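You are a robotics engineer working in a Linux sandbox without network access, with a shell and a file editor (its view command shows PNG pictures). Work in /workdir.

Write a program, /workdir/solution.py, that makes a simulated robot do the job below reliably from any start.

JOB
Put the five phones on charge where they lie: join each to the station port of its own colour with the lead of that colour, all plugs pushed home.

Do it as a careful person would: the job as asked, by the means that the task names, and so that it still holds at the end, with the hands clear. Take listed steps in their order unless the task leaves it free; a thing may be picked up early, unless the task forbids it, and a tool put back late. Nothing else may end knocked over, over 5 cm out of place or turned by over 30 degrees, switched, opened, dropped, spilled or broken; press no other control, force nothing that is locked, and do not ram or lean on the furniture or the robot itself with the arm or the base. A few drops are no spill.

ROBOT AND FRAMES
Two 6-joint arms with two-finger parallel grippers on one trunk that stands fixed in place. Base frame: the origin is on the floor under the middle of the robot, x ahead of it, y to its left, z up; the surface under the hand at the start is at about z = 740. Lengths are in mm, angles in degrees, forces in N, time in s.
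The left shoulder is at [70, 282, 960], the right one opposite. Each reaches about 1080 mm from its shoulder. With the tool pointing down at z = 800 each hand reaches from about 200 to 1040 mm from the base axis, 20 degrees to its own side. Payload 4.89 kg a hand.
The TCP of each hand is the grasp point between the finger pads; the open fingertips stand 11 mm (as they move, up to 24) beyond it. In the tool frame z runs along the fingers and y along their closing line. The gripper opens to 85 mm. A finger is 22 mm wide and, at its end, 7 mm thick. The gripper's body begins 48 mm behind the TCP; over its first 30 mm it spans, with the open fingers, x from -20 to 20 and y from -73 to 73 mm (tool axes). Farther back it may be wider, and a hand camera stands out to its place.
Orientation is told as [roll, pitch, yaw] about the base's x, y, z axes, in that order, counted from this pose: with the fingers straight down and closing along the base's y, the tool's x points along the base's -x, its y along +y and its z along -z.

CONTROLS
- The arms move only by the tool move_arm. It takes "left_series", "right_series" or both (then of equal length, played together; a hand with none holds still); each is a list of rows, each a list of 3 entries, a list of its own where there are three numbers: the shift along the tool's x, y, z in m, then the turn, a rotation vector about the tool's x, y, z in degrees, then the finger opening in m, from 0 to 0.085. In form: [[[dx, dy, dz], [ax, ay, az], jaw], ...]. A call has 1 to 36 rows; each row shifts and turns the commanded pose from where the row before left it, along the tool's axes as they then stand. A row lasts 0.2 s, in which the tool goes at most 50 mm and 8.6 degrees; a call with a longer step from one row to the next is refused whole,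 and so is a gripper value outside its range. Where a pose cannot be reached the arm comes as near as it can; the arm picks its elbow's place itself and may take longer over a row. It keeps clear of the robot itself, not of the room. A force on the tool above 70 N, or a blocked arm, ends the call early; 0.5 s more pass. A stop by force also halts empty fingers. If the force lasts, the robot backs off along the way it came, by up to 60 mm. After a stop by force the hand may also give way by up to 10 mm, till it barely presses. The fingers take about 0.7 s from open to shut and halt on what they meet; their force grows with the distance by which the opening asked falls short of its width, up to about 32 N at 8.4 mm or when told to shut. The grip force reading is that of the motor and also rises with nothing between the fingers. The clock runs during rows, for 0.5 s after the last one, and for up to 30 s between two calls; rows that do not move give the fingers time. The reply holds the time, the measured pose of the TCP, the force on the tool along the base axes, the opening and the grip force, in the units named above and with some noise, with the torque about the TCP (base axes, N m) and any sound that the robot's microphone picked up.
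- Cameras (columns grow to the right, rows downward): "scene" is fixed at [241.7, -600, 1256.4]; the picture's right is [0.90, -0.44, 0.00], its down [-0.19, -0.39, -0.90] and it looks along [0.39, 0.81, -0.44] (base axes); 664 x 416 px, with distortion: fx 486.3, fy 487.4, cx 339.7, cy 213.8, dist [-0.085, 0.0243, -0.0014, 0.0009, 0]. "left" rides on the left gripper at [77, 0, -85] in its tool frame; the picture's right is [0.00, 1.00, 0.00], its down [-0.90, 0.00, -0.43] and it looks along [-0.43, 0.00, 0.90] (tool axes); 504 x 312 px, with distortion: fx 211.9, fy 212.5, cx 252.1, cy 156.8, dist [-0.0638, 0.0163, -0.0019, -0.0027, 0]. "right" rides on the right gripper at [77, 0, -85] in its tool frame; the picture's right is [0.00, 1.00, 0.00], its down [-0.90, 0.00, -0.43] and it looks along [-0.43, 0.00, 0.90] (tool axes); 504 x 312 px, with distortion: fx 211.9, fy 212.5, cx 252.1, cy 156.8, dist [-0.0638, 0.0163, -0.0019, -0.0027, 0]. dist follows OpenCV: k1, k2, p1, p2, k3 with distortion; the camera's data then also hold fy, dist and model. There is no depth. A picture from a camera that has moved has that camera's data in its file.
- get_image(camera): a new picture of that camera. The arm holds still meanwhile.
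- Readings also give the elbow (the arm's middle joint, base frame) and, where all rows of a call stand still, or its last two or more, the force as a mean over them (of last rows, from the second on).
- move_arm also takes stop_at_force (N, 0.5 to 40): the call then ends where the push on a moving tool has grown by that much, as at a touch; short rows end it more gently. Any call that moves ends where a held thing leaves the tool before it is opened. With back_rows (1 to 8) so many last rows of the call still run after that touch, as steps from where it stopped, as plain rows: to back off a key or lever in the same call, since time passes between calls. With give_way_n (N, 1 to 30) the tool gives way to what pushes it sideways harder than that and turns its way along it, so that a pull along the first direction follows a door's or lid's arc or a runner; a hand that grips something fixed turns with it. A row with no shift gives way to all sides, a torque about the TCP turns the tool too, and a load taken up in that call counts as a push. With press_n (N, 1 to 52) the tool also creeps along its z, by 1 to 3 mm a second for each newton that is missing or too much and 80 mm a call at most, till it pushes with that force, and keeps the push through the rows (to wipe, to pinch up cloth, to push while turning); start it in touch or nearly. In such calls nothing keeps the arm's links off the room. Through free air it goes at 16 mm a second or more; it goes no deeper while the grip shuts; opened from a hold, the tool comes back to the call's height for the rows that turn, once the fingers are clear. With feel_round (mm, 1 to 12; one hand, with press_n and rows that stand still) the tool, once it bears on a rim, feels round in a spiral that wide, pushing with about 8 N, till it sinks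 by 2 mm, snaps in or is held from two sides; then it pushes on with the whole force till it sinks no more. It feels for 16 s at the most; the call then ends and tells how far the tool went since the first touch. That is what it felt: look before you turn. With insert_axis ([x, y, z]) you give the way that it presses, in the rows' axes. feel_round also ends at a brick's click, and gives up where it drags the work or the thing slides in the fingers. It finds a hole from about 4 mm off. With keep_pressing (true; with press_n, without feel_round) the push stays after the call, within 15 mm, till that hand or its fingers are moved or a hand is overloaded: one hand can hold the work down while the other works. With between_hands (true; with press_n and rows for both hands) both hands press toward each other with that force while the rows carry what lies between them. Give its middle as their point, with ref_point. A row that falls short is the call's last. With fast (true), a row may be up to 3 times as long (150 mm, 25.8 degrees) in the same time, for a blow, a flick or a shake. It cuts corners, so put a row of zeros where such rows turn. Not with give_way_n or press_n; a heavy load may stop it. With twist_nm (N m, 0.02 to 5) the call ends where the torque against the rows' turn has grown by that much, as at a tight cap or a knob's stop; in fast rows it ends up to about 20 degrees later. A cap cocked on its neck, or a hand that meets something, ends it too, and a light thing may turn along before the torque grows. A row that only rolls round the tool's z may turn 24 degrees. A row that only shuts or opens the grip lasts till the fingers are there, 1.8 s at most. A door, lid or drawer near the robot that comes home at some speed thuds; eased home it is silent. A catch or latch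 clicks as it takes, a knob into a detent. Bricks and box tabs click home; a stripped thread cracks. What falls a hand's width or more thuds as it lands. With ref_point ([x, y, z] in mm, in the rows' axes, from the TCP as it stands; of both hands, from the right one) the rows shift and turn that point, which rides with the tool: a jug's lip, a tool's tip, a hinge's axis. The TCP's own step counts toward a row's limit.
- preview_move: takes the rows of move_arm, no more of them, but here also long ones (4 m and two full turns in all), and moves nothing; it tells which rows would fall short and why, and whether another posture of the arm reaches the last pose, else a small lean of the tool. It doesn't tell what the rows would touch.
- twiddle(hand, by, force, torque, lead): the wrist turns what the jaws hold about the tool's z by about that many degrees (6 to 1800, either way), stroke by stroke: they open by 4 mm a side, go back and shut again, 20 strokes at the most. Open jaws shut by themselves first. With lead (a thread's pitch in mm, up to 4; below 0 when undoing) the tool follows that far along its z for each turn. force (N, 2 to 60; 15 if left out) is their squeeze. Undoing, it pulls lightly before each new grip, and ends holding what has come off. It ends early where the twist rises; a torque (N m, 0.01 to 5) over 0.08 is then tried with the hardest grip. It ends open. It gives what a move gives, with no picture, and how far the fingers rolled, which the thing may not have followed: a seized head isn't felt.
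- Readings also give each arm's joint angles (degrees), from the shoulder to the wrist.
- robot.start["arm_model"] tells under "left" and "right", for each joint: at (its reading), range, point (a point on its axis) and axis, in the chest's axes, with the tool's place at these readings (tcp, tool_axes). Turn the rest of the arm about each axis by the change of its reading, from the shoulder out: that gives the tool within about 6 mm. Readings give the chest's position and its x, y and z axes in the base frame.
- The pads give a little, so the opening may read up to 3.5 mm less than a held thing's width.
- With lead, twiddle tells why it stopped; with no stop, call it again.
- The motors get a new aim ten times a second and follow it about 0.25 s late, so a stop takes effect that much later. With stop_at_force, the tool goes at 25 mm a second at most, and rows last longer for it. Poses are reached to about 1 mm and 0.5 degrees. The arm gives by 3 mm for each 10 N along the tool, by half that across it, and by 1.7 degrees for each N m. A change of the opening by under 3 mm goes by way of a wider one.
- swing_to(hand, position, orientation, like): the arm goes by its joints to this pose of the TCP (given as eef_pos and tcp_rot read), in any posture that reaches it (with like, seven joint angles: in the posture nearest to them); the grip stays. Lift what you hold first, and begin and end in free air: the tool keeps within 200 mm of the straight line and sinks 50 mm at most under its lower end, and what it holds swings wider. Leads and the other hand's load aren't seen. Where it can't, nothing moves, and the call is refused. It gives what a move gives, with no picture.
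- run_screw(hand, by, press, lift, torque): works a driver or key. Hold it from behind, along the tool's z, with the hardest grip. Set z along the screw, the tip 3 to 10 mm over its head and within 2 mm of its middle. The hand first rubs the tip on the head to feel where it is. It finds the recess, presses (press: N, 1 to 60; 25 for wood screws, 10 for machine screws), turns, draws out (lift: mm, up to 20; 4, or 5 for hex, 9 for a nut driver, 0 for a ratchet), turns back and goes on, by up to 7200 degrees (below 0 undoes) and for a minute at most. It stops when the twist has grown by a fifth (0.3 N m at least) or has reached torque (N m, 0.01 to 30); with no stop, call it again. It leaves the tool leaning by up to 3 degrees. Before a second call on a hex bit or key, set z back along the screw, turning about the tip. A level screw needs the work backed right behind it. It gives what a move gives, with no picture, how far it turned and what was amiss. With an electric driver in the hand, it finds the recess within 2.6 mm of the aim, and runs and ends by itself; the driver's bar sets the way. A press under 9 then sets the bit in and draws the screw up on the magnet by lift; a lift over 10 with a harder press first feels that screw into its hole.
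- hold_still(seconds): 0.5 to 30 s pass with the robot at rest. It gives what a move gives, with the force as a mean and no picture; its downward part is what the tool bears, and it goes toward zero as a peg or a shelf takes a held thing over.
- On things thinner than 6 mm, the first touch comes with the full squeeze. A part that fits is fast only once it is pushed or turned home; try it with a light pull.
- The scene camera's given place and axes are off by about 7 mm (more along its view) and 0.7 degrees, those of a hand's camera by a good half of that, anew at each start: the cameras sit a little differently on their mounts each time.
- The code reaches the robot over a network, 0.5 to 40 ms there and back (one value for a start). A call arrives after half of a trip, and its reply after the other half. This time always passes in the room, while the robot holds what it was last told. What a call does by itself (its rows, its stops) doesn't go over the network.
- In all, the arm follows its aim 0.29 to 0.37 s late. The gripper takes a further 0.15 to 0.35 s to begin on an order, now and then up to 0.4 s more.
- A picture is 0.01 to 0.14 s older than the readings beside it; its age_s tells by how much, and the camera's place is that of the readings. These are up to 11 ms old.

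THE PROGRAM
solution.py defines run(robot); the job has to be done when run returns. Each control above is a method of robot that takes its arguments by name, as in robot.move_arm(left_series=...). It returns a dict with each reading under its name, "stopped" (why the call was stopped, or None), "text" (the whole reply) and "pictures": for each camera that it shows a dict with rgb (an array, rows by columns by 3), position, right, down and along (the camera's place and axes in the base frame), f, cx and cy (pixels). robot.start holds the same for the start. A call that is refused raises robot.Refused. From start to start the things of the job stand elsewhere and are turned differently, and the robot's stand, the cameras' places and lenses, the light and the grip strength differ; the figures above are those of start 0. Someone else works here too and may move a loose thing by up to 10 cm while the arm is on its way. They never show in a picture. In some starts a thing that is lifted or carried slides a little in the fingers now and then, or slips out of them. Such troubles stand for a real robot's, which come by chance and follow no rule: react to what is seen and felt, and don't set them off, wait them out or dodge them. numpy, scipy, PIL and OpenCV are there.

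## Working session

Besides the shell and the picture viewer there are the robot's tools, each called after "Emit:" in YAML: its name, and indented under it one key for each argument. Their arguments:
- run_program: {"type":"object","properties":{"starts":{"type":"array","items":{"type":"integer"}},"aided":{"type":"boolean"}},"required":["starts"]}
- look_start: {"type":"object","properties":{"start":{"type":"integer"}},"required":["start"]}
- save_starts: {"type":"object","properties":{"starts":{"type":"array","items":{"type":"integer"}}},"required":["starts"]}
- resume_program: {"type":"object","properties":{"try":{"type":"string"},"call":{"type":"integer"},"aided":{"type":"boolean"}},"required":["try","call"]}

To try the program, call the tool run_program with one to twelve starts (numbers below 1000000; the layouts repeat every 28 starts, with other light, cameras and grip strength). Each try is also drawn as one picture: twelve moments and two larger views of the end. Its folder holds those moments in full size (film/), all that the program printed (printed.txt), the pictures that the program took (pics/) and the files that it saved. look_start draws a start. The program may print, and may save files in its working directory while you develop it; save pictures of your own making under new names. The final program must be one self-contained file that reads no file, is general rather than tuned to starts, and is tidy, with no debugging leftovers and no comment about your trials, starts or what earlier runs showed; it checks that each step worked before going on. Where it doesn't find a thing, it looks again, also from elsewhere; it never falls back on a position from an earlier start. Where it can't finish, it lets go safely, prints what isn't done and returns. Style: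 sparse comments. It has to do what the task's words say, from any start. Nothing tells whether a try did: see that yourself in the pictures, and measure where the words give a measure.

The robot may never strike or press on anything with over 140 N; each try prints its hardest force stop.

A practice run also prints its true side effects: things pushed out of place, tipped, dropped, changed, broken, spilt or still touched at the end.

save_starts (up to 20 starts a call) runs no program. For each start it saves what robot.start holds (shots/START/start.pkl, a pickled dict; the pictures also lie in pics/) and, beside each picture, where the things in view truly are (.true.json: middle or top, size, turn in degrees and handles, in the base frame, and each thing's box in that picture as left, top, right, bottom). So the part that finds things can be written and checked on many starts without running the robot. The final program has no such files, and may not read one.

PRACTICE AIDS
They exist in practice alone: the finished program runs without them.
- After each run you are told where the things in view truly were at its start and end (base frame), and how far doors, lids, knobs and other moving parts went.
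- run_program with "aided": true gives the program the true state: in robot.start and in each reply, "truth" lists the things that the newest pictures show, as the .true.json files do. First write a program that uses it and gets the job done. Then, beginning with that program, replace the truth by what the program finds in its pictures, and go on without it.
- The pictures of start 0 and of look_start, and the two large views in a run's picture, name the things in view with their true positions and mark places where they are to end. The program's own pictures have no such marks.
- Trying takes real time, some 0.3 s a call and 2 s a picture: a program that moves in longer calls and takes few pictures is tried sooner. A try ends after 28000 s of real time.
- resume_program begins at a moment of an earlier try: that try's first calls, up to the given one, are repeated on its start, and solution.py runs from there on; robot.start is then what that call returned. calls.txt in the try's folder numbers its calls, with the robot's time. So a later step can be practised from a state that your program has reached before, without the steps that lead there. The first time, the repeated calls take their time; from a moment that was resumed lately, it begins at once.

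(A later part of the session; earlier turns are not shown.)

```bash
cd /workdir; cat src/f_job.py
```

```text
HANGING = 345.0
# A lead let down along this path (distance, height of the held plug) comes to lie stretched out.
LAYING = ((50, HANGING), (60, 290), (120, 230), (200, 140), (245, 75))
# In the station's frame, from a lead's port: where it touches down, the way it is laid, the line it lies along.
LANE_END, LANE_HEADING = (-300.0, 100.0), -20.0
LANE = np.array([[0, 0], [-140, -15], [-205, 20], [-270, 115]], float)
SIDINGS = ((-385.0, -20.0), (-385.0, -370.0))


class Job:
    def __init__(self, robot):
        self.robot = robot
        self.arms = {side: Arm(robot, side) for side in HANDS}
        self.parked = set()
        self.station = None
        self.last_seen = {}
        self.aside = {}
        self.setbacks = dict.fromkeys(HUES, 0)

    # Moving about

    def park(self, arm):
        if arm.side not in self.parked:
            rest = [500, arm.sign * 400, TABLE_Z + 290]
            arm.follow([(self.risen(arm, 210), None), (rest, tool_axes())], jaw=85, step=48)
            self.parked.add(arm.side)

    def risen(self, arm, height):
        return arm.aim + UP * max(0.0, TABLE_Z + height - arm.aim[2])

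    def use(self, side):
        for other in self.arms.values():
            if other.side != side:
                self.park(other)
        self.parked.discard(side)
        return self.arms[side]

    def arm_for(self, *places):
        """The arm that has less far to reach; the one at work keeps a small preference."""
        def reach(side):
            return max(norm(place[:2] - self.arms[side].shoulder) for place in places) + 40 * (side in self.parked)
        return self.use(min(HANDS, key=reach))

    def fly(self, arm, position, axes, jaw=None):
        """Goes to a pose, keeping the fingers above phones and leads on the way."""
        height = TABLE_Z + 125
        poses = [(position, axes)]
        if position[2] < height:
            poses.insert(0, (np.array([position[0], position[1], height]), axes))
        if arm.aim[2] < height - 3:
            poses.insert(0, (self.risen(arm, 125), None))
        return arm.follow(poses, jaw=jaw, step=45, rest=1) and norm(arm.position - position) < 6

    def look_down(self, arm, place, height):
        axes = tool_axes(self.station.heading, -11)
        self.fly(arm, np.array([place[0], place[1], TABLE_Z + height]) - axes @ CAMERA_PLACE, axes, jaw=85)
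        return arm.look()

    # Finding things

    def find_station(self):
        for arm in self.arms.values():
            arm.camera.white = measure_white(View(self.robot.start["pictures"][arm.side], arm.camera))
        plates, views = {}, []
        for x, y, z, lean in ((580, 220, 960, 32), (520, 320, 1000, 25), (640, 160, 930, 38)):
            for arm in self.arms.values():
                arm.move([x, 60 + arm.sign * y, z], tool_axes(0, lean), rest=1)
                views.append(arm.look())
            plates = find_plates(views)
            if len(plates) == len(HUES):
                break
        log("plates", plates)  #DBG
        if not plates:
            return False
        low, high = (pick(place[1] for place in plates.values()) for pick in (min, max))
        divide = float(np.clip(30.0, low + 150, high - 150))
        found = {}
        for shift in (0, 35):
            for side, span in (("left", (divide, high + 30)), ("right", (low, divide))):
                for key, (place, count) in survey(self.use(side), plates, np.add(span, shift)).items():
                    found.setdefault(key, []).append((place, count ** 2))
            if len(found) == 2 * len(HUES):
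                break
        slots = {key: np.average([p for p, _ in seen], 0, [w for _, w in seen]) for key, seen in found.items()}
        if sum(kind == "wide" for _, kind in slots) >= 2:
            self.station = Station(slots)
        return self.station is not None

    def refind_phone(self, key):
        station, slot = self.station, self.station.slots[key]
        arm = self.arm_for(slot)
        for yaw, lean in ((0, 32), (20, 24), (-20, 24)):
            self.fly(arm, *viewpoint(slot - UP * 12, 190, station.heading + yaw, lean), jaw=85)
            view = arm.look()
            pixel = find_slot(view, *key, slot, station.across, (5, 5))
            place = view.at_height(pixel, slot[2]) if pixel is not None else find_phone([view], key[0], slot, station.across)
            log("phone", key, slot, place)  #DBG
            if place is not None:
                change = station.local(place) - station.local(slot)
                if abs(change[0]) > 1.2 or abs(change[1]) > 0.5:
                    station.slots[key] = place
                return

    def settle_phone(self, key):
        """Eases a phone that juts out of its cradle back against the stop."""
        station = self.station
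        if station.standing_out(key) > 2.5:
            arm, home = self.arm_for(station.slots[key]), station.slots[key] + station.inward * station.standing_out(key)
            grip = UP * (FINGER_REACH - 5) - station.inward * FINGER_HALF
            start = station.slots[key] + grip - station.inward * 10
            if self.fly(arm, start, tool_axes(station.heading), jaw=0):
                arm.move(home + grip + station.inward, step=2.5, stop_at_force=6)
                arm.move(start, step=10)
                station.slots[key] = home
            self.refind_phone(key)

    def map_leads(self, colours):
        """For each lead the points that it covers in front of the station, and whether another lies over it."""
        station = self.station
        middle = station.at(-150, 30, 3)
        view = self.look_down(self.arm_for(middle), middle, 350)
        grid = plane_grid(middle, station.inward, station.across, (147, 370), 1.5)
        free, points, covered = ~station.hides(view, grid), {}, {}
        for colour in colours:
            mask = view.sample(view.mask(colour), grid) * free
            labels, _ = ndimage.label(mask > 0.25, np.ones((3, 3)))
            pieces = np.flatnonzero(np.bincount(labels.ravel())[1:] > 20) + 1
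            points[colour], covered[colour] = station.local(grid[np.isin(labels, pieces)])[:, :2], len(pieces) > 1
            blur = ndimage.gaussian_filter(mask, 4)
            if blur.max() > 0.45:
                self.last_seen[colour, "wide"] = grid[np.unravel_index(blur.argmax(), blur.shape)]
        return points, covered

    def locate(self, key, destination):
        """Gives the arm, the plug and a view of it from straight above, or None."""
        station, colour = self.station, key[0]
        port = station.local(station.slots[colour, "wide"])[1]
        stops = [(station.at(-110, port + 40), 260), (station.at(-280, port + 40), 260)]
        stops += [(station.at(x, y), 280) for x in (-90, -320) for y in (-200, 20, 240)]
        if key in self.last_seen:
            stops.insert(0, (self.last_seen[key], 205))
        for _ in range(12):
            if not stops:
                break
            place, height = stops.pop(0)
            place = place - station.inward * max(0.0, station.local(place)[0] + 25)
            arm = self.arm_for(place, destination)
            view = self.look_down(arm, place, height)
            plugs = find_plugs(view, colour, place + station.inward * 0.1 * height, (0.6 * height, 1.1 * height), station.hides)
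            self.last_seen.update({(colour, kind): plug.middle for kind, plug in plugs.items()})
            plug = plugs.get(key[1])
            if plug is not None:
                if height < 250 and norm((plug.middle - place)[:2]) < (25 if station.among_loops(place) else 50):
                    return arm, plug, view
                stops.insert(0, (plug.middle, 205))
        return None

    def gaps(self, keys):
        """Looks down on these slots, two at a time: how far each plug stands out, or None if it is not there."""
        station, gaps = self.station, {}
        keys = sorted(keys, key=lambda key: station.slots[key][1])
        while keys:
            near = [key for key in keys if norm(station.slots[key] - station.slots[keys[0]]) < 90]
            place = station.at(-20, np.mean([station.local(station.slots[key])[1] for key in near]))
            view = self.look_down(self.arm_for(place), place, 230)
            gaps.update({key: seating_gap(view, station.seated_plug(key)) for key in near})
            keys = [key for key in keys if key not in near]
        return gaps

    # Handling plugs

    def take(self, arm, grasp, overhead):
        """Looks again from close by and takes the plug; gives the hold, or None."""
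        station, plug = self.station, grasp.plug
        height = 85 if station.among_loops(plug.middle) else 38
        if not self.fly(arm, grasp.above(height), grasp.axes, jaw=60):
            return None
        view = arm.look()
        plug = fit_plug([overhead, view], plug, LOOSE)
        log("close", plug)  #DBG
        if plug is None or plug.misfit > 0.12:
            return None
        level = lies_flat(plug)
        if level:
            plug = fit_plug([overhead, view], lying(plug.colour, plug.kind, plug.middle, plug.heading), FLAT, (0.5,))
        grasp = grasp.renewed(plug)
        if grasp.clearance(station) < 1.0 or not self.close_on(arm, grasp, height):
            return None
        # The pads square the plug up; its height, pitch and lengthwise place stay as they lay.
        side = arm.axes[:, 1] * np.sign(arm.axes[:, 1] @ grasp.flat[:, 1])
        ahead = plug.axes[:, 0] - side * (plug.axes[:, 0] @ side)
        ahead /= norm(ahead)
        middle = plug.middle - side * ((plug.middle - arm.position) @ side)
        held = Plug(plug.colour, plug.kind, middle, np.stack([ahead, side, np.cross(ahead, side)], 1))
        sound = grasp.fit_to_insert and level and abs(arm.width - plug.shape.width - 0.6) < 1.6
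        sound = sound and arm.position[2] - grasp.position[2] < 2.2
        if sound:
            seen = fit_plug([arm.look()], held, (3, 1, 0, 0, 0, 0), (0.8, 0.5))
            offset = (seen.middle - held.middle) @ held.axes
            log("in hand", offset, seen.misfit)  #DBG
            sound = abs(offset[0]) < 3.0 and abs(offset[1]) < 2.0
            held = held.shifted([0, 0.6 * offset[1], 0, 0, 0, 0])
        return Hold(arm, held, sound)

    def close_on(self, arm, grasp, height):
        """Narrows the fingers at this height, comes down gently and grips; says whether they hold something."""
        above = grasp.above(height)
        arm.follow([(above, grasp.axes)] * 3 + [(grasp.above(20), None)], jaw=grasp.opening, step=12, rest=2)
        arm.move(grasp.position, step=6, stop_at_force=4)
        if arm.stopped:
            arm.move(arm.aim + UP * 0.4)
        short = arm.position[2] - grasp.position[2]
        if 0.7 < short < 1.8 and not arm.stopped:
            arm.move(arm.aim - UP * 0.8, step=6, stop_at_force=4)
        if short < 4.0:
            arm.grip(0, 3)
            log("gripped %.1f short %.1f" % (arm.width, arm.position[2] - grasp.position[2]))  #DBG
            if 2.0 < arm.width < grasp.plug.shape.width + 2.5:
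                return True
        self.let_go(arm, max(grasp.opening, arm.width + 4), height)
        return False

    def take_seated(self, key, gap):
        plug = self.station.seated_plug(key).shifted([-gap, 0, 0, 0, 0, 0])
        arm, grasp = self.arm_for(plug.middle), Grasp(plug, GRIP_LEANS[key[1]][0], GRIP_BEHIND[key[1]] + 2, 3.5)
        if self.fly(arm, grasp.above(60), grasp.axes, jaw=grasp.opening) and self.close_on(arm, grasp, 60):
            return Hold(arm, plug, False)
        return None

    def let_go(self, arm, opening, rise=45):
        arm.grip(opening, 2)
        arm.move(arm.aim - arm.aim_axes[:, 2] * rise, step=15)

    def put_down(self, hold, place, heading):
        arm, rest = hold.arm, lying(*hold.key, place, heading).middle
        position, axes = hold.pose(rest, heading)
        position[2] = max(position[2], TABLE_Z + 0.8 - (gripper_points(arm.width) @ axes.T)[:, 2].min())
        arm.move(position + UP * 12, axes, step=20)
        arm.move(position, step=5, stop_at_force=3)
        self.let_go(arm, hold.shape.width + 10)
        self.last_seen[hold.key] = rest

    def hang_and_lay(self, hold, end, heading):
        """Lifts the whole lead clear and lets it down stretched out, its free plug first, at end."""
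        arm, station = hold.arm, self.station
        other = (hold.key[0], OTHER_END[hold.key[1]])
        x, y, _ = station.local(self.last_seen.get(other, hold.plug().middle))
        top = station.at(np.clip(x, -360, -110), y, HANGING)
        arm.follow([(arm.aim - arm.aim_axes[:, 2] * 15, None), hold.pose(top, hold.plug().heading)], step=25)
        if hold.lost():
            return False
        path = [hold.pose(end + turn("z", heading) @ [along, 0, height], heading) for along, height in LAYING]
        arm.glide(*path[0])
        self.last_seen[other] = end + station.inward * 30
        if not hold.lost():
            arm.follow(path[1:], step=22)
        return not hold.lost()

    def swing_round(self, hold, goal, heading):
        """Carries the second plug of a lead over whatever is plugged in already, turning it as it goes."""
        arm, station = hold.arm, self.station
        plug, height = hold.plug(), SLOT_RISE["small"] + 28
        x, y, _ = station.local(plug.middle)
        half_turned = heading + 0.6 * (wrap(plug.heading - station.heading) - wrap(heading - station.heading))
        poses = [(arm.aim - arm.aim_axes[:, 2] * 15, None),
                 hold.pose(station.at(min(x + 45, -95), y, height), half_turned),
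                 hold.pose(station.at(min(goal[0], -95), goal[1], height), heading),
                 hold.pose(station.at(*goal, height), heading)]
        arm.follow(poses, step=20)
        return not hold.lost()

    def push(self, hold, newtons, seconds, far_enough, **options):
        """Pushes the plug toward its slot till the force is there; gives the depth of its nose."""
        arm, station = hold.arm, self.station

        def depth():
            return (hold.plug().points([hold.shape.tip, 0, 0]) - station.slots[hold.key]) @ station.inward

        for _ in range(4):
            before = depth()
            arm.press(station.inward, newtons, seconds, **options)
            log("    nose", (hold.plug().points([hold.shape.tip, 0, 0]) - station.slots[hold.key]) @ station.axes)  #DBG
            if options or -arm.force @ station.inward > 0.75 * newtons or not before + 0.4 < depth() < far_enough:
                break
        return depth()

    def insert(self, hold):
        """Pushes the plug home. A light first push tells whether its nose has found the slot, a snap that it is in."""
        arm, station, shape = hold.arm, self.station, hold.shape
        position, axes = hold.pose(station.slots[hold.key] - station.inward * (shape.tip + 2), station.heading)
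        arm.move(position - station.inward * 12, axes, step=15)
        for feel in ({}, {"feel_round": 4}):
            arm.move(position, axes, step=3, rest=2)
            for _ in range(2):
                miss = (arm.position - position) @ station.axes * [0, 1, 1]
                if norm(miss) < 0.6:
                    break
                arm.move(arm.aim - station.axes @ miss * 0.7, step=4, rest=1)
            snaps = arm.snaps
            depth = self.push(hold, 7, 1.4, 2.0) if not hold.lost() else 0.0
            if feel and depth < 1.6 and not hold.lost():
                depth = self.push(hold, 12, 1.2, 2.0, **feel)
            if depth > 1.6:
                for newtons in (15, 19):
                    depth = self.push(hold, newtons, 1.6, shape.nose + 4)
                    if arm.snaps > snaps:
                        self.let_go(arm, shape.width + 8)
                        station.seated.add(hold.key)
                        return True
            arm.move(arm.aim - station.inward * (max(depth, 0) + 8), step=3, rest=1)
            if hold.lost():
                break
        arm.move(arm.aim - station.inward * 15, step=8)
        return False

    # The job

    def pick(self, key, destination, most_clutter):
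        found = self.locate(key, destination)
        if found is None:
            return None
        arm, plug, view = found
        grasp, clutter = plan_grasp(arm, plug, view, self.station)
        log("grasp", plug, grasp and grasp.options, clutter)  #DBG
        return self.take(arm, grasp, view) if grasp is not None and clutter <= most_clutter else None

    def choose_lead(self, loose):
        """The loose lead to handle next, and whether its lane is free."""
        station = self.station
        points, covered = self.map_leads(loose)
        line = np.vstack([np.linspace(a, b, 20) for a, b in zip(LANE, LANE[1:])])
        blockers = {}
        for colour in loose:
            lane = cKDTree(line + station.local(station.slots[colour, "wide"])[:2])
            blockers[colour] = {c for c in loose if c != colour and (lane.query(points[c])[0] < 32).sum() > 8}

        def freed(gone):
            more = {colour for colour in loose if blockers[colour] <= gone} - gone
            return freed(gone | more) if more else len(gone)

        def cost(colour):
            blocked = bool(blockers[colour])
            return (100 * (blocked and colour in self.aside) + 12 * covered[colour] + 10 * blocked
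                    + 7 * self.setbacks[colour] - freed({colour}) - 0.1 * sum(colour in b for b in blockers.values()))

        colour = min(loose, key=cost)
        log("blockers", blockers, "covered", [c for c in loose if covered[c]], "->", colour)  #DBG
        return colour, not blockers[colour]

    def lay_in_lane(self, hold):
        """Lays a lead out from its port and plugs it in there, or else leaves the plug ready for a better grip."""
        station = self.station
        port = station.local(station.slots[hold.key])[1]
        if self.hang_and_lay(hold, station.at(LANE_END[0], port + LANE_END[1]), station.heading + LANE_HEADING):
            if not (hold.sound and self.insert(hold)) and not hold.lost():
                self.put_down(hold, station.at(-75, port), station.heading)

    def lay_aside(self, hold, siding):
        station = self.station
        end, heading = station.at(*siding), station.heading + 90
        if self.hang_and_lay(hold, end, heading):
            self.put_down(hold, end + station.across * 300, heading)
            self.aside[hold.key[0]] = siding

    def start_lead(self, loose):
        """Plugs one more lead into the station, or clears the way for that."""
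        station = self.station
        colour, lane_free = self.choose_lead(loose)
        port, setbacks = station.slots[colour, "wide"], self.setbacks[colour]
        log("=== start", colour, lane_free, setbacks, "t %.0f" % max(a.reply["clock"] for a in self.arms.values()))  #DBG
        self.aside.pop(colour, None)
        sidings = [siding for siding in SIDINGS if siding not in self.aside.values()]
        siding = min(sidings or SIDINGS, key=lambda siding: norm(station.at(siding[0], siding[1] + 150) - port))
        key = (colour, "small" if setbacks % 3 == 2 else "wide")
        hold = self.pick(key, port, 6 + 25 * setbacks)
        if hold is None:
            self.setbacks[colour] += 1
        elif key[1] == "wide" and hold.forward and (lane_free or not sidings):
            self.lay_in_lane(hold)
        else:
            self.lay_aside(hold, siding)
        return colour, hold

    def finish_lead(self, key):
        """Plugs in the free end of a lead whose other end is seated."""
        station, colour = self.station, key[0]
        log("=== finish", key, self.setbacks[colour], "t %.0f" % max(a.reply["clock"] for a in self.arms.values()))  #DBG
        if key[1] == "small":
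            self.refind_phone(key)
            self.settle_phone(key)
        slot = station.local(station.slots[key])
        hold = self.pick(key, station.slots[key], 4 + 10 * self.setbacks[colour])
        if hold is None:
            self.setbacks[colour] += 1
            if key[1] == "small" and self.setbacks[colour] % 2 == 0:
                return colour, self.start_over(colour)
            return colour, None
        if hold.sound and self.swing_round(hold, (slot[0] - hold.shape.tip - 24, slot[1]), station.heading):
            if self.insert(hold):
                return colour, hold
        if not hold.lost():
            side = 1 if key[1] == "small" else -1
            anchor = station.local(station.slots[colour, OTHER_END[key[1]]])[1]
            place, heading = (-215, anchor + 85 * side), station.heading + 90 * side
            if self.swing_round(hold, place, heading):
                self.put_down(hold, station.at(*place), heading)
        return colour, hold

    def start_over(self, colour):
        """Unplugs a lead from the station and lays it out anew."""
        key = (colour, "wide")
        hold = self.take_seated(key, 0.0)
        if hold is not None:
            self.station.seated.discard(key)
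            hold.arm.move(hold.arm.aim - self.station.inward * 35, step=3)
            self.last_seen.pop((colour, "small"), None)
            self.lay_in_lane(hold)
        return hold

    def inspect(self, keys):
        """Checks these slots, pushes home what stands out; says whether all was well."""
        station, well = self.station, True
        for key, gap in self.gaps(keys).items():
            if gap is None:
                well = well and key not in station.seated
                station.seated.discard(key)
                continue
            station.seated.add(key)
            if gap > 1.5:
                well = False
                hold = self.take_seated(key, gap)
                if hold is not None:
                    self.push(hold, 15, 2.0, hold.shape.nose + 4)
                    self.let_go(hold.arm, hold.shape.width + 8)
        return well

    def order(self):
        """From left to right, but a lead that spans another's slots waits for it and comes to lie over it."""
        slots = self.station.slots
        spans = {colour: sorted(self.station.local(slots[colour, kind])[1] for kind in SHAPES)
                 for colour in HUES if all((colour, kind) in slots for kind in SHAPES)}
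        return sorted(spans, key=lambda colour: -spans[colour][0])

    def plug_all(self):
        station, order = self.station, self.order()
        for colour in order:
            self.settle_phone((colour, "small"))
        pops, rounds = 0, dict.fromkeys(order, 0)
        for _ in range(60):
            colours = [colour for colour in order if rounds[colour] < 12]
            missing = [(colour, kind) for colour in colours for kind in SHAPES if (colour, kind) not in station.seated]
            loose = [colour for colour in colours if all((colour, kind) in missing for kind in SHAPES)]
            if not missing:
                if self.inspect(station.seated):
                    return
                continue
            colour, hold = self.start_lead(loose) if loose else self.finish_lead(missing[0])
            rounds[colour] += 1
            if hold is not None and hold.key not in station.seated and hold.arm.jaw == 0:
                log("LOST", hold.key)  #DBG
                self.last_seen[hold.key] = hold.plug().middle
                self.let_go(hold.arm, 30, 30)
                self.inspect([hold.key])
            if sum(arm.pops for arm in self.arms.values()) > pops:
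                pops = sum(arm.pops for arm in self.arms.values())
                self.inspect(station.seated)

    def finish(self):
        for arm in self.arms.values():
            self.park(arm)


def run(robot):
    job = Job(robot)
    try:
        if job.find_station():
            job.plug_all()
        job.finish()
    finally:
        dump()  #DBG
    seated = job.station.seated if job.station else set()
    missing = [f"{kind} {colour} plug" for colour in HUES for kind in SHAPES if (colour, kind) not in seated]
    print("Not plugged in: " + ", ".join(missing) if missing else "All five phones are on charge.")
```

```bash
cd /workdir; cat shots.py brief.sh mont.py show.py; ls runs runs/011_start3 runs/011_start27; nproc; free -g
```

```text
import pickle,sys,cv2,numpy as np
from mont import mont
import glob
def shots(run):
    S=pickle.load(open(glob.glob(f'runs/{run}*/shots.pkl')[0],'rb'))['shots']
    for s in S:
        if s['picture']['rgb'].ndim<3: s['picture']['rgb']=cv2.imdecode(s['picture']['rgb'],1)
    return S
def sm(run,idx,out='v/a.png',cols=3,scale=1.3,crop=None):
    S=shots(run); ims=[]
    for i in idx:
        im=np.ascontiguousarray(S[i]['picture']['rgb'][...,::-1])
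        if crop: im=im[crop[1]:crop[3],crop[0]:crop[2]]
        im=cv2.resize(im,None,fx=scale,fy=scale,interpolation=cv2.INTER_CUBIC); cv2.putText(im,str(i),(5,18),0,0.6,(0,0,255),2); ims.append(im)
    mont(ims,out,cols,1)
if __name__=='__main__':
    a=sys.argv; crop=eval(a[5]) if len(a)>5 else None
    sm(a[1],eval(a[2]),'v/a.png',int(a[3]),float(a[4]),crop)
#!/bin/bash
grep -E "===|heard|grasp|gripped|in hand|close|stopped|Not|All five|LOST|blockers|gap|phone|Error|Trace|File" runs/$1*/printed.txt | cut -c1-${2:-170}
import sys,cv2,numpy as np,glob
def mont(files,out,cols=2,scale=2,crop=None):
    ims=[]
    for f in files:
        im=cv2.imread(f) if isinstance(f,str) else f
        if crop: im=im[crop[1]:crop[3],crop[0]:crop[2]]
        im=cv2.resize(im,None,fx=scale,fy=scale,interpolation=cv2.INTER_CUBIC)
        if isinstance(f,str): cv2.putText(im,f.split('/')[-1],(5,18),0,0.6,(0,0,255),2)
        ims.append(im)
    h=max(i.shape[0] for i in ims); w=max(i.shape[1] for i in ims)
    ims=[np.pad(i,((0,h-i.shape[0]),(0,w-i.shape[1]),(0,0))) for i in ims]
    while len(ims)%cols: ims.append(np.zeros_like(ims[0]))
    cv2.imwrite(out,np.vstack([np.hstack(ims[i:i+cols]) for i in range(0,len(ims),cols)]))
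if __name__=='__main__':
    mont(sys.argv[4:],sys.argv[1],int(sys.argv[2]),float(sys.argv[3]))
import pickle,sys,cv2,numpy as np
def load(s): return pickle.load(open(f'shots/{s}/start.pkl','rb'))
runs:
002_start1
004_start1
005_start1
006_start3
007_start3
008_start3
009_start3
010_start3
011_start27
011_start3

runs/011_start27:
calls.txt
film
film.png
pics
printed.txt
shots.pkl
solution.py

runs/011_start3:
calls.txt
film
film.png
pics
printed.txt
shots.pkl
solution.py
2
               total        used        free      shared  buff/cache   available
Mem:               3           0           3           0           0           3
Swap:              0           0           0
```

View /workdir/start0/pics/000_scene.png

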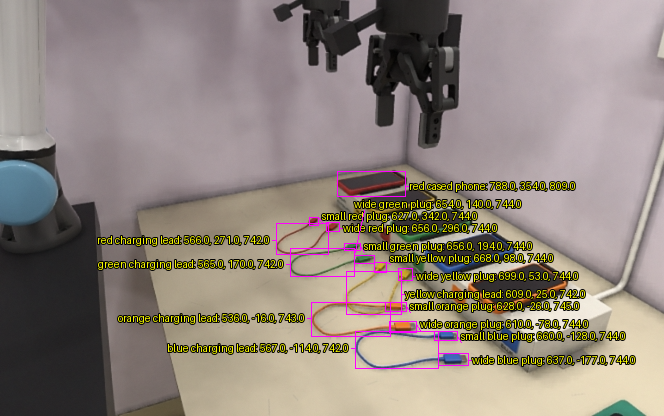

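```bash
cd /workdir; ./brief.sh 011_start27 200 | head -230
```

```text
phone ('green', 'small') [859.62 156.04 808.93] [859.09 156.2  808.93]
blockers {'yellow': {'red'}, 'red': {'yellow', 'green'}, 'green': {'orange'}, 'orange': set(), 'blue': set()} covered ['red', 'green'] -> orange
=== start orange True 0 t 57
grasp <orange wide [727.6 -10.4 744.2] h-29.1 p0.0 r0.0 m0.013> (10, 8.0, 4.5, False, True) 0.0
close <orange wide [727.5 -10.5 745.1] h-29.4 p-2.4 r-0.6 m0.013>
gripped 16.5 short -0.4
in hand [ 0.14  0.48 -0.  ] 0.0408424794693397
  l 8 rows {'press_n': 15} -> [845.1 -30.5 793.1] [0.3, -9.7, 0.0] F[-8.87  1.52  0.47] w16.5 t88.3  heard: snap
blockers {'yellow': {'red'}, 'red': {'yellow', 'green'}, 'green': set(), 'blue': set()} covered ['red', 'green'] -> blue
=== start blue True 0 t 96
grasp <blue wide [ 780.3 -140.1  744.2] h30.0 p0.0 r0.0 m0.007> (10, 8.0, 4.5, False, True) 0.0
close <blue wide [ 780.2 -139.9  744. ] h30.1 p-1.9 r-0.0 m0.011>
gripped 16.4 short -0.5
in hand [-0.24  0.6  -0.  ] 0.04926639215218851
  r 8 rows {'press_n': 15} -> [ 847.  -154.4  793.6] [0.0, -9.5, -0.1] F[-8.55 -0.39  0.97] w16.4 t131.9  heard: snap
blockers {'yellow': {'red'}, 'red': {'yellow', 'green'}, 'green': set()} covered ['red', 'green'] -> yellow
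=== start yellow False 0 t 143
grasp <yellow wide [812.8 174.7 744.2] h-22.5 p0.0 r0.0 m0.015> (10, 8.0, 4.5, False, True) 0.0
close <yellow wide [812.8 174.7 745.7] h-22.9 p-1.7 r-1.2 m0.014>
gripped 16.3 short -0.5
blockers {'yellow': {'red'}, 'red': {'green'}, 'green': set()} covered ['red', 'green'] -> green
=== start green True 0 t 177
grasp <green wide [744.5 210.8 744.2] h-5.6 p0.0 r0.0 m0.025> (10, 8.0, 4.5, False, True) 0.0
close <green wide [744.6 210.7 745.4] h-5.8 p-3.3 r0.9 m0.027>
gripped 16.7 short -0.4
in hand [2.25 0.98 0.  ] 0.1639127260674585
  l 8 rows {'press_n': 15} -> [846.7  93.3 794.1] [0.2, -9.5, -0.1] F[-12.72   4.44   3.21] w16.7 t209.4  heard: snap
blockers {'yellow': {'red'}, 'red': set()} covered ['red'] -> red
=== start red True 0 t 214
grasp <red wide [680.  322.6 744.2] h-29.3 p0.0 r0.0 m0.011> (10, 8.0, 4.5, False, True) 0.0
close <red wide [679.9 322.6 745. ] h-29.6 p-3.6 r-1.0 m0.011>
gripped 16.3 short -0.5
in hand [-0.14  0.49 -0.  ] 0.044465527851863265
  l 8 rows {'press_n': 15} -> [847.2 217.6 793.6] [-0.1, -10.0, 0.0] F[-8.63  0.77  1.23] w16.3 t246.3  heard: snap
blockers {'yellow': set()} covered [] -> yellow
=== start yellow True 0 t 254
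grasp <yellow wide [486.4 374.  744.2] h109.0 p0.0 r0.0 m0.007> (10, 8.0, 4.5, False, True) 0.0
close <yellow wide [486.2 373.9 745.4] h109.1 p-9.3 r0.7 m0.013>
gripped 16.4 short -0.6
blockers {'yellow': set()} covered [] -> yellow
=== start yellow True 0 t 291
grasp <yellow wide [799.9 340.7 744.2] h13.2 p0.0 r0.0 m0.008> (10, 8.0, 4.5, False, True) 0.0
close <yellow wide [799.8 340.6 746.5] h12.9 p-9.1 r-0.8 m0.010>
gripped 16.4 short 0.3
blockers {'yellow': set()} covered [] -> yellow
=== start yellow True 0 t 321
grasp <yellow wide [799.3 341.1 744.2] h14.1 p0.0 r0.0 m0.008> (10, 8.0, 4.5, False, True) 0.0
close <yellow wide [799.3 341.1 747.1] h13.7 p-10.5 r-0.7 m0.011>
gripped 16.4 short -0.3
blockers {'yellow': set()} covered [] -> yellow
=== start yellow True 0 t 352
grasp <yellow wide [798.9 341.5 744.2] h13.0 p0.0 r0.0 m0.008> (10, 8.0, 4.5, False, True) 0.0
close <yellow wide [799.  341.4 746.7] h12.6 p-11.6 r-0.5 m0.011>
gripped 16.1 short -0.1
blockers {'yellow': set()} covered [] -> yellow
=== start yellow True 0 t 383
grasp <yellow wide [799.4 341.  744.2] h14.6 p0.0 r0.0 m0.008> (10, 8.0, 4.5, False, True) 0.0
close <yellow wide [799.3 341.1 746.6] h14.4 p-12.6 r-0.4 m0.013>
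gripped 16.3 short -0.1
blockers {'yellow': set()} covered [] -> yellow
=== start yellow True 0 t 414
grasp <yellow wide [798.6 340.4 744.2] h14.5 p0.0 r0.0 m0.008> (10, 8.0, 4.5, False, True) 0.0
close <yellow wide [798.6 340.5 747.4] h13.9 p-14.7 r-0.2 m0.014>
gripped 16.5 short -0.6
blockers {'yellow': set()} covered [] -> yellow
=== start yellow True 0 t 444
grasp <yellow wide [800.  341.  744.2] h16.8 p0.0 r0.0 m0.010> (10, 8.0, 4.5, False, True) 0.0
close <yellow wide [800.  341.  747.1] h16.6 p-15.0 r-0.7 m0.011>
gripped 16.6 short 0.2
  l 3 rows {'stop_at_force': 3} -> [784.6 342.5 767.6] [0.1, -10.1, -0.4] F[ 0.2  0.2 -0.4] w16.6 t470.1 stopped in row 3 (left hand): the force on the tool changed by as much as w 
blockers {'yellow': set()} covered [] -> yellow
=== start yellow True 0 t 475
grasp <yellow wide [799.3 341.7 744.2] h15.2 p0.0 r0.0 m0.008> (10, 8.0, 4.5, False, True) 0.0
close <yellow wide [799.4 341.6 747.7] h14.4 p-15.3 r-0.9 m0.011>
gripped 16.5 short 0.1
  l 3 rows {'stop_at_force': 3} -> [785.5 342.8 768. ] [0.1, -10.1, 0.0] F[-0.6  0.   0.8] w16.5 t501.0 stopped in row 3 (left hand): the force on the tool changed by as much as w 
blockers {'yellow': set()} covered [] -> yellow
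=== start yellow True 0 t 506
grasp <yellow wide [801.4 342.1 744.2] h17.4 p0.0 r0.0 m0.009> (10, 8.0, 4.5, False, True) 0.0
close <yellow wide [801.4 342.1 747.2] h16.7 p-15.6 r-1.1 m0.011>
gripped 16.5 short 0.0
  l 3 rows {'stop_at_force': 3} -> [784.6 342.1 768.3] [-0.1, -9.8, -0.2] F[-0.4 -0.2 -0.1] w16.5 t532.0 stopped in row 3 (left hand): the force on the tool changed by as much as w 
blockers {'yellow': set()} covered [] -> yellow
=== start yellow True 0 t 537
grasp <yellow wide [798.8 341.  744.2] h15.0 p0.0 r0.0 m0.008> (10, 8.0, 4.5, False, True) 0.0
close <yellow wide [798.8 341.  747.2] h14.3 p-15.5 r-0.7 m0.012>
gripped 16.4 short -0.5
blockers {'yellow': set()} covered [] -> yellow
=== start yellow True 0 t 568
grasp <yellow wide [799.4 341.4 744.2] h14.4 p0.0 r0.0 m0.009> (10, 8.0, 4.5, False, True) 0.0
close <yellow wide [799.5 341.4 747.4] h13.9 p-14.5 r-1.1 m0.012>
gripped 16.3 short 0.5
  l 3 rows {'stop_at_force': 3} -> [784.3 341.6 768.1] [0.0, -10.0, -0.4] F[-0.5  0.5  1.5] w16.3 t593.6 stopped in row 3 (left hand): the force on the tool changed by as much as w 
=== finish ('red', 'small') 0 t 596
phone ('red', 'small') [859.74 404.14 808.87] [860.24 403.95 808.87]
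grasp <red small [602.5 346.1 744.2] h128.0 p0.0 r0.0 m0.011> (42, -8, 2.5, False, False) 34.25
=== finish ('red', 'small') 1 t 601
phone ('red', 'small') [859.74 404.14 808.87] [859.56 403.99 808.87]
grasp <red small [602.3 346.1 744.2] h127.5 p0.0 r0.0 m0.009> (42, -8, 2.5, False, False) 33.75
gripped 16.3 short -0.5
  l 12 rows  -> [809.7 218.3 791.8] [0.0, -9.8, -0.1] F[-0.7 -0.6 -0.6] w16.3 t620.4  heard: pop
    gap blue wide [1.95 0.01 0.  ] 1.00 0.092
    gap orange wide [ 1.89 -0.44  0.  ] 1.00 0.123
    gap green wide [ 2.38 -0.16  0.  ] 0.75 0.132
blockers {'red': set()} covered [] -> red
=== start red True 2 t 650
grasp <red small [594.  340.2 744.2] h113.4 p0.0 r0.0 m0.008> (42, -8, 2.5, False, False) 3.5
close <red small [593.7 340.1 744.1] h113.5 p-0.1 r2.1 m0.025>
gripped 12.9 short 0.1
  l 3 rows {'stop_at_force': 3} -> [485.5 368.5 766.9] [0.2, -42.1, 89.8] F[-0.6 -0.5  1.1] w12.4 t680.1 stopped in row 3 (left hand): the force on the tool changed by as much as w 
blockers {'red': set()} covered [] -> red
=== start red True 2 t 687
grasp <red small [485.1 373.8 744.2] h82.7 p0.0 r0.0 m0.013> (4, 3.5, 4.5, False, True) 0.0
close <red small [484.6 373.8 744.4] h82.6 p-3.1 r1.3 m0.025>
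gripped 13.0 short 0.3
in hand [-0.11  0.85 -0.  ] 0.025295731819671798
blockers {'red': set()} covered [] -> red
=== start red True 2 t 722
grasp <red small [484.5 373.7 744.2] h84.6 p0.0 r0.0 m0.011> (4, 3.5, 4.5, False, True) 0.0
close <red small [484.4 373.7 744.3] h84.3 p-1.9 r-5.7 m0.017>
gripped 12.5 short -0.2
in hand [0.16 0.74 0.  ] 0.02783884405869433
blockers {'red': set()} covered [] -> red
=== start red True 2 t 756
grasp <red small [485.1 374.5 744.2] h84.3 p0.0 r0.0 m0.010> (4, 3.5, 4.5, False, True) 0.0
close <red small [485.  374.6 744. ] h84.1 p-2.2 r-5.6 m0.020>
gripped 12.4 short 0.1
in hand [ 0.16  1.14 -0.  ] 0.03062587894956212
  l 3 rows {'stop_at_force': 3} -> [485.3 367.9 766.9] [0.0, -3.8, 90.0] F[-0.2 -0.4  0. ] w12.4 t785.6 stopped in row 3 (left hand): the force on the tool changed by as much as w 
blockers {'red': set()} covered [] -> red
=== start red True 2 t 792
grasp <red small [484.8 373.6 744.2] h83.8 p0.0 r0.0 m0.010> (4, 3.5, 4.5, False, True) 0.0
close <red small [484.6 373.7 744.4] h84.0 p-0.9 r1.1 m0.026>
gripped 12.1 short -0.5
in hand [0.05 0.9  0.  ] 0.03331583589998108
  l 3 rows {'stop_at_force': 3} -> [485.6 368.4 765.2] [0.0, -3.7, 89.7] F[ 0.5  0.6 -0.2] w12.1 t821.4 stopped in row 3 (left hand): the force on the tool changed by as much as w 
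blockers {'red': set()} covered [] -> red
=== start red True 2 t 828
grasp <red small [484.9 373.7 744.2] h83.6 p0.0 r0.0 m0.011> (4, 3.5, 4.5, False, True) 0.0
close <red small [484.5 373.8 744.3] h84.4 p-1.1 r5.6 m0.027>
gripped 12.3 short -0.2
in hand [0.17 0.84 0.  ] 0.03638509422983411
blockers {'red': set()} covered [] -> red
=== start red True 2 t 863
grasp <red small [485.2 374.8 744.2] h83.8 p0.0 r0.0 m0.012> (4, 3.5, 4.5, False, True) 0.0
close <red small [485.  374.7 745.3] h84.1 p-6.0 r1.1 m0.026>
gripped 12.7 short -0.1
  l 3 rows {'stop_at_force': 3} -> [485.3 369.4 765.5] [-0.1, -4.2, 89.8] F[ 0.  -0.1 -0.7] w12.4 t890.8 stopped in row 3 (left hand): the force on the tool changed by as much as w 
blockers {'red': set()} covered [] -> red
=== start red True 2 t 898
grasp <red small [484.5 374.5 744.2] h81.7 p0.0 r0.0 m0.011> (4, 3.5, 4.5, False, True) 0.0
close <red small [484.3 374.5 745. ] h81.8 p-6.0 r-5.5 m0.024>
gripped 12.4 short -0.1
blockers {'red': set()} covered [] -> red
=== start red True 2 t 932
grasp <red small [484.5 374.3 744.2] h83.6 p0.0 r0.0 m0.011> (4, 3.5, 4.5, False, True) 0.0
close <red small [484.4 374.3 745.3] h83.7 p-2.0 r-6.3 m0.024>
gripped 12.2 short 0.2
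in hand [0.13 0.96 0.  ] 0.03868676871213402
  l 3 rows {'stop_at_force': 3} -> [486.5 368.7 765.4] [0.2, -4.0, 89.9] F[0.2 0.6 0. ] w12.2 t960.4 stopped in row 3 (left hand): the force on the tool changed by as much as w 
=== finish ('green', 'small') 0 t 963
phone ('green', 'small') [859.62 156.04 808.93] [858.93 155.95 808.93]
grasp <green small [608.2 210.3 744.2] h124.7 p0.0 r0.0 m0.016> (4, 3.5, 4.5, False, True) 0.0
close <green small [608.1 210.1 744.6] h124.5 p-1.3 r-1.5 m0.015>
gripped 12.5 short -0.3
in hand [-0.19  0.64  0.  ] 0.0379870780893036
  l 8 rows {'press_n': 15} -> [845.3 155.7 829.7] [0.3, -3.4, 0.1] F[-8.6   0.88  0.8 ] w12.8 t993.9  heard: snap
=== finish ('orange', 'small') 0 t 1000
phone ('orange', 'small') [859.38 -92.12 808.31] [859.56 -91.95 808.31]
grasp <orange small [602.5  86.1 744.2] h129.0 p0.0 r0.0 m0.013> (4, 3.5, 4.5, False, True) 0.0
close <orange small [602.3  85.7 745.3] h128.6 p-3.9 r0.5 m0.026>
gripped 12.9 short -0.5
in hand [-0.09  1.07  0.  ] 0.016624867073882024
  r 8 rows {'press_n': 19} -> [843.4 -92.1 828.8] [0.1, -2.9, -0.2] F[-16.37  -0.63   0.92] w12.9 t1033.2  heard: snap
=== finish ('blue', 'small') 0 t 1036
phone ('blue', 'small') [858.74  31.63 808.29] [859.06  32.05 808.29]
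grasp <blue small [617.8 -33.4 744.2] h122.1 p0.0 r0.0 m0.012> (4, 3.5, 4.5, False, True) 0.0
close <blue small [617.6 -34.  745.9] h121.6 p-4.2 r-1.8 m0.020>
gripped 12.3 short -0.7
=== finish ('blue', 'small') 0 t 1059
phone ('blue', 'small') [858.74  31.63 808.29] [858.51  32.06 808.29]
grasp <blue small [656.6 -67.  744.2] h101.9 p0.0 r0.0 m0.009> (4, 3.5, 4.5, False, True) 0.0
close <blue small [656.3 -67.  744.9] h101.8 p-0.5 r0.8 m0.021>
gripped 12.6 short 0.3
in hand [0.13 0.95 0.  ] 0.026430810772571697
  r 8 rows {'press_n': 15} -> [844.5  31.9 830.1] [-0.1, -3.4, 0.1] F[-9.29 -1.13  1.42] w12.5 t1088.6  heard: snap
    gap blue wide [3.39 0.04 0.  ] 0.99 0.150
    gap orange small [3.65 0.93 0.  ] 0.99 0.165
    gap orange wide [ 2.54 -0.32  0.  ] 1.00 0.139
    gap blue small [6.35 0.95 0.  ] 1.00 0.187
    gap green wide [ 2.17 -0.33  0.  ] 0.80 0.099
    gap green small [5.78 0.15 0.  ] 0.86 0.175
Not plugged in: wide red plug, small red plug, wide yellow plug, small yellow plug
```

View /workdir/runs/011_start27/film.png

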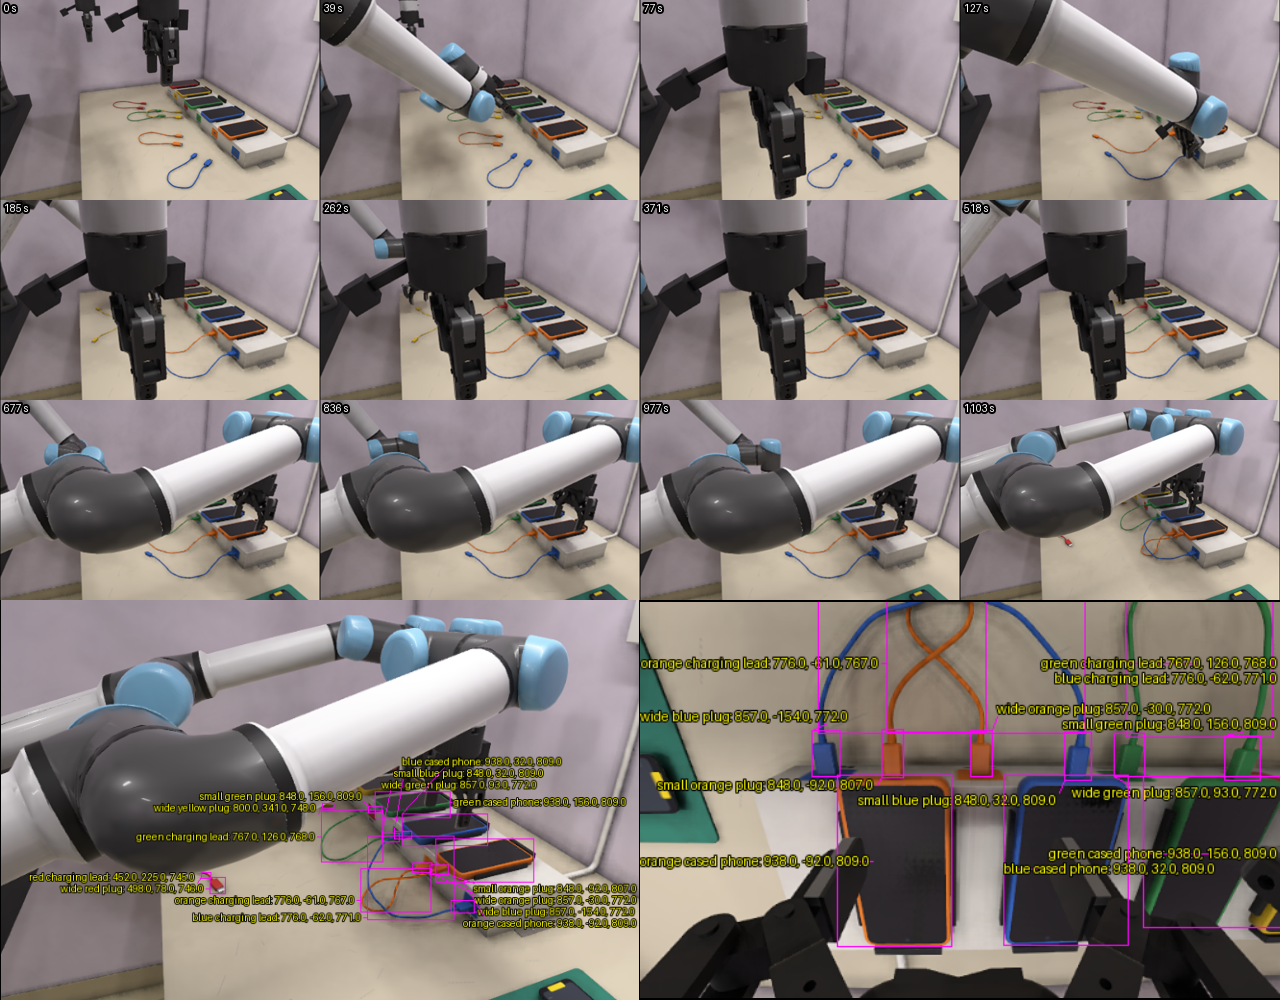

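```bash
cd /workdir; grep -nE "shot|===|grasp|blockers" runs/011_start27/printed.txt | awk 'NR<75' | cut -c1-150; echo ...; grep -nE "shot|===|grasp|blockers" runs/011_start27/printed.txt | grep -A8 "finish ('red'" | cut -c1-150
```

```text
2:  shot 0 left
4:  shot 1 right
8:  shot 2 left
10:  shot 3 left
12:  shot 4 left
14:  shot 5 left
16:  shot 6 left
18:  shot 7 left
20:  shot 8 left
34:  shot 9 right
36:  shot 10 right
38:  shot 11 right
40:  shot 12 right
42:  shot 13 right
44:  shot 14 right
46:  shot 15 right
59:  shot 16 left
62:  shot 17 left
63:blockers {'yellow': {'red'}, 'red': {'yellow', 'green'}, 'green': {'orange'}, 'orange': set(), 'blue': set()} covered ['red', 'green'] -> orange
64:=== start orange True 0 t 57
66:  shot 18 left
69:grasp <orange wide [727.6 -10.4 744.2] h-29.1 p0.0 r0.0 m0.013> (10, 8.0, 4.5, False, True) 0.0
71:  shot 19 left
77:  shot 20 left
93:  shot 21 left
94:blockers {'yellow': {'red'}, 'red': {'yellow', 'green'}, 'green': set(), 'blue': set()} covered ['red', 'green'] -> blue
95:=== start blue True 0 t 96
98:  shot 22 right
101:grasp <blue wide [ 780.3 -140.1  744.2] h30.0 p0.0 r0.0 m0.007> (10, 8.0, 4.5, False, True) 0.0
103:  shot 23 right
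109:  shot 24 right
127:  shot 25 left
128:blockers {'yellow': {'red'}, 'red': {'yellow', 'green'}, 'green': set()} covered ['red', 'green'] -> yellow
129:=== start yellow False 0 t 143
131:  shot 26 left
134:grasp <yellow wide [812.8 174.7 744.2] h-22.5 p0.0 r0.0 m0.015> (10, 8.0, 4.5, False, True) 0.0
136:  shot 27 left
150:  shot 28 left
151:blockers {'yellow': {'red'}, 'red': {'green'}, 'green': set()} covered ['red', 'green'] -> green
152:=== start green True 0 t 177
154:  shot 29 left
157:grasp <green wide [744.5 210.8 744.2] h-5.6 p0.0 r0.0 m0.025> (10, 8.0, 4.5, False, True) 0.0
159:  shot 30 left
165:  shot 31 left
181:  shot 32 left
182:blockers {'yellow': {'red'}, 'red': set()} covered ['red'] -> red
183:=== start red True 0 t 214
185:  shot 33 left
188:grasp <red wide [680.  322.6 744.2] h-29.3 p0.0 r0.0 m0.011> (10, 8.0, 4.5, False, True) 0.0
190:  shot 34 left
196:  shot 35 left
213:  shot 36 left
214:blockers {'yellow': set()} covered [] -> yellow
215:=== start yellow True 0 t 254
217:  shot 37 left
219:grasp <yellow wide [486.4 374.  744.2] h109.0 p0.0 r0.0 m0.007> (10, 8.0, 4.5, False, True) 0.0
221:  shot 38 left
235:  shot 39 left
236:blockers {'yellow': set()} covered [] -> yellow
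237:=== start yellow True 0 t 291
239:  shot 40 left
241:grasp <yellow wide [799.9 340.7 744.2] h13.2 p0.0 r0.0 m0.008> (10, 8.0, 4.5, False, True) 0.0
243:  shot 41 left
257:  shot 42 left
258:blockers {'yellow': set()} covered [] -> yellow
259:=== start yellow True 0 t 321
261:  shot 43 left
263:grasp <yellow wide [799.3 341.1 744.2] h14.1 p0.0 r0.0 m0.008> (10, 8.0, 4.5, False, True) 0.0
265:  shot 44 left
279:  shot 45 left
280:blockers {'yellow': set()} covered [] -> yellow
281:=== start yellow True 0 t 352
283:  shot 46 left
285:grasp <yellow wide [798.9 341.5 744.2] h13.0 p0.0 r0.0 m0.008> (10, 8.0, 4.5, False, True) 0.0
...
454:=== finish ('red', 'small') 0 t 596
456:  shot 69 left
459:  shot 70 left
461:grasp <red small [602.5 346.1 744.2] h128.0 p0.0 r0.0 m0.011> (42, -8, 2.5, False, False) 34.25
462:=== finish ('red', 'small') 1 t 601
464:  shot 71 left
467:  shot 72 left
469:grasp <red small [602.3 346.1 744.2] h127.5 p0.0 r0.0 m0.009> (42, -8, 2.5, False, False) 33.75
485:  shot 73 right
488:  shot 74 right
492:  shot 75 left
495:  shot 76 left
496:blockers {'red': set()} covered [] -> red
```

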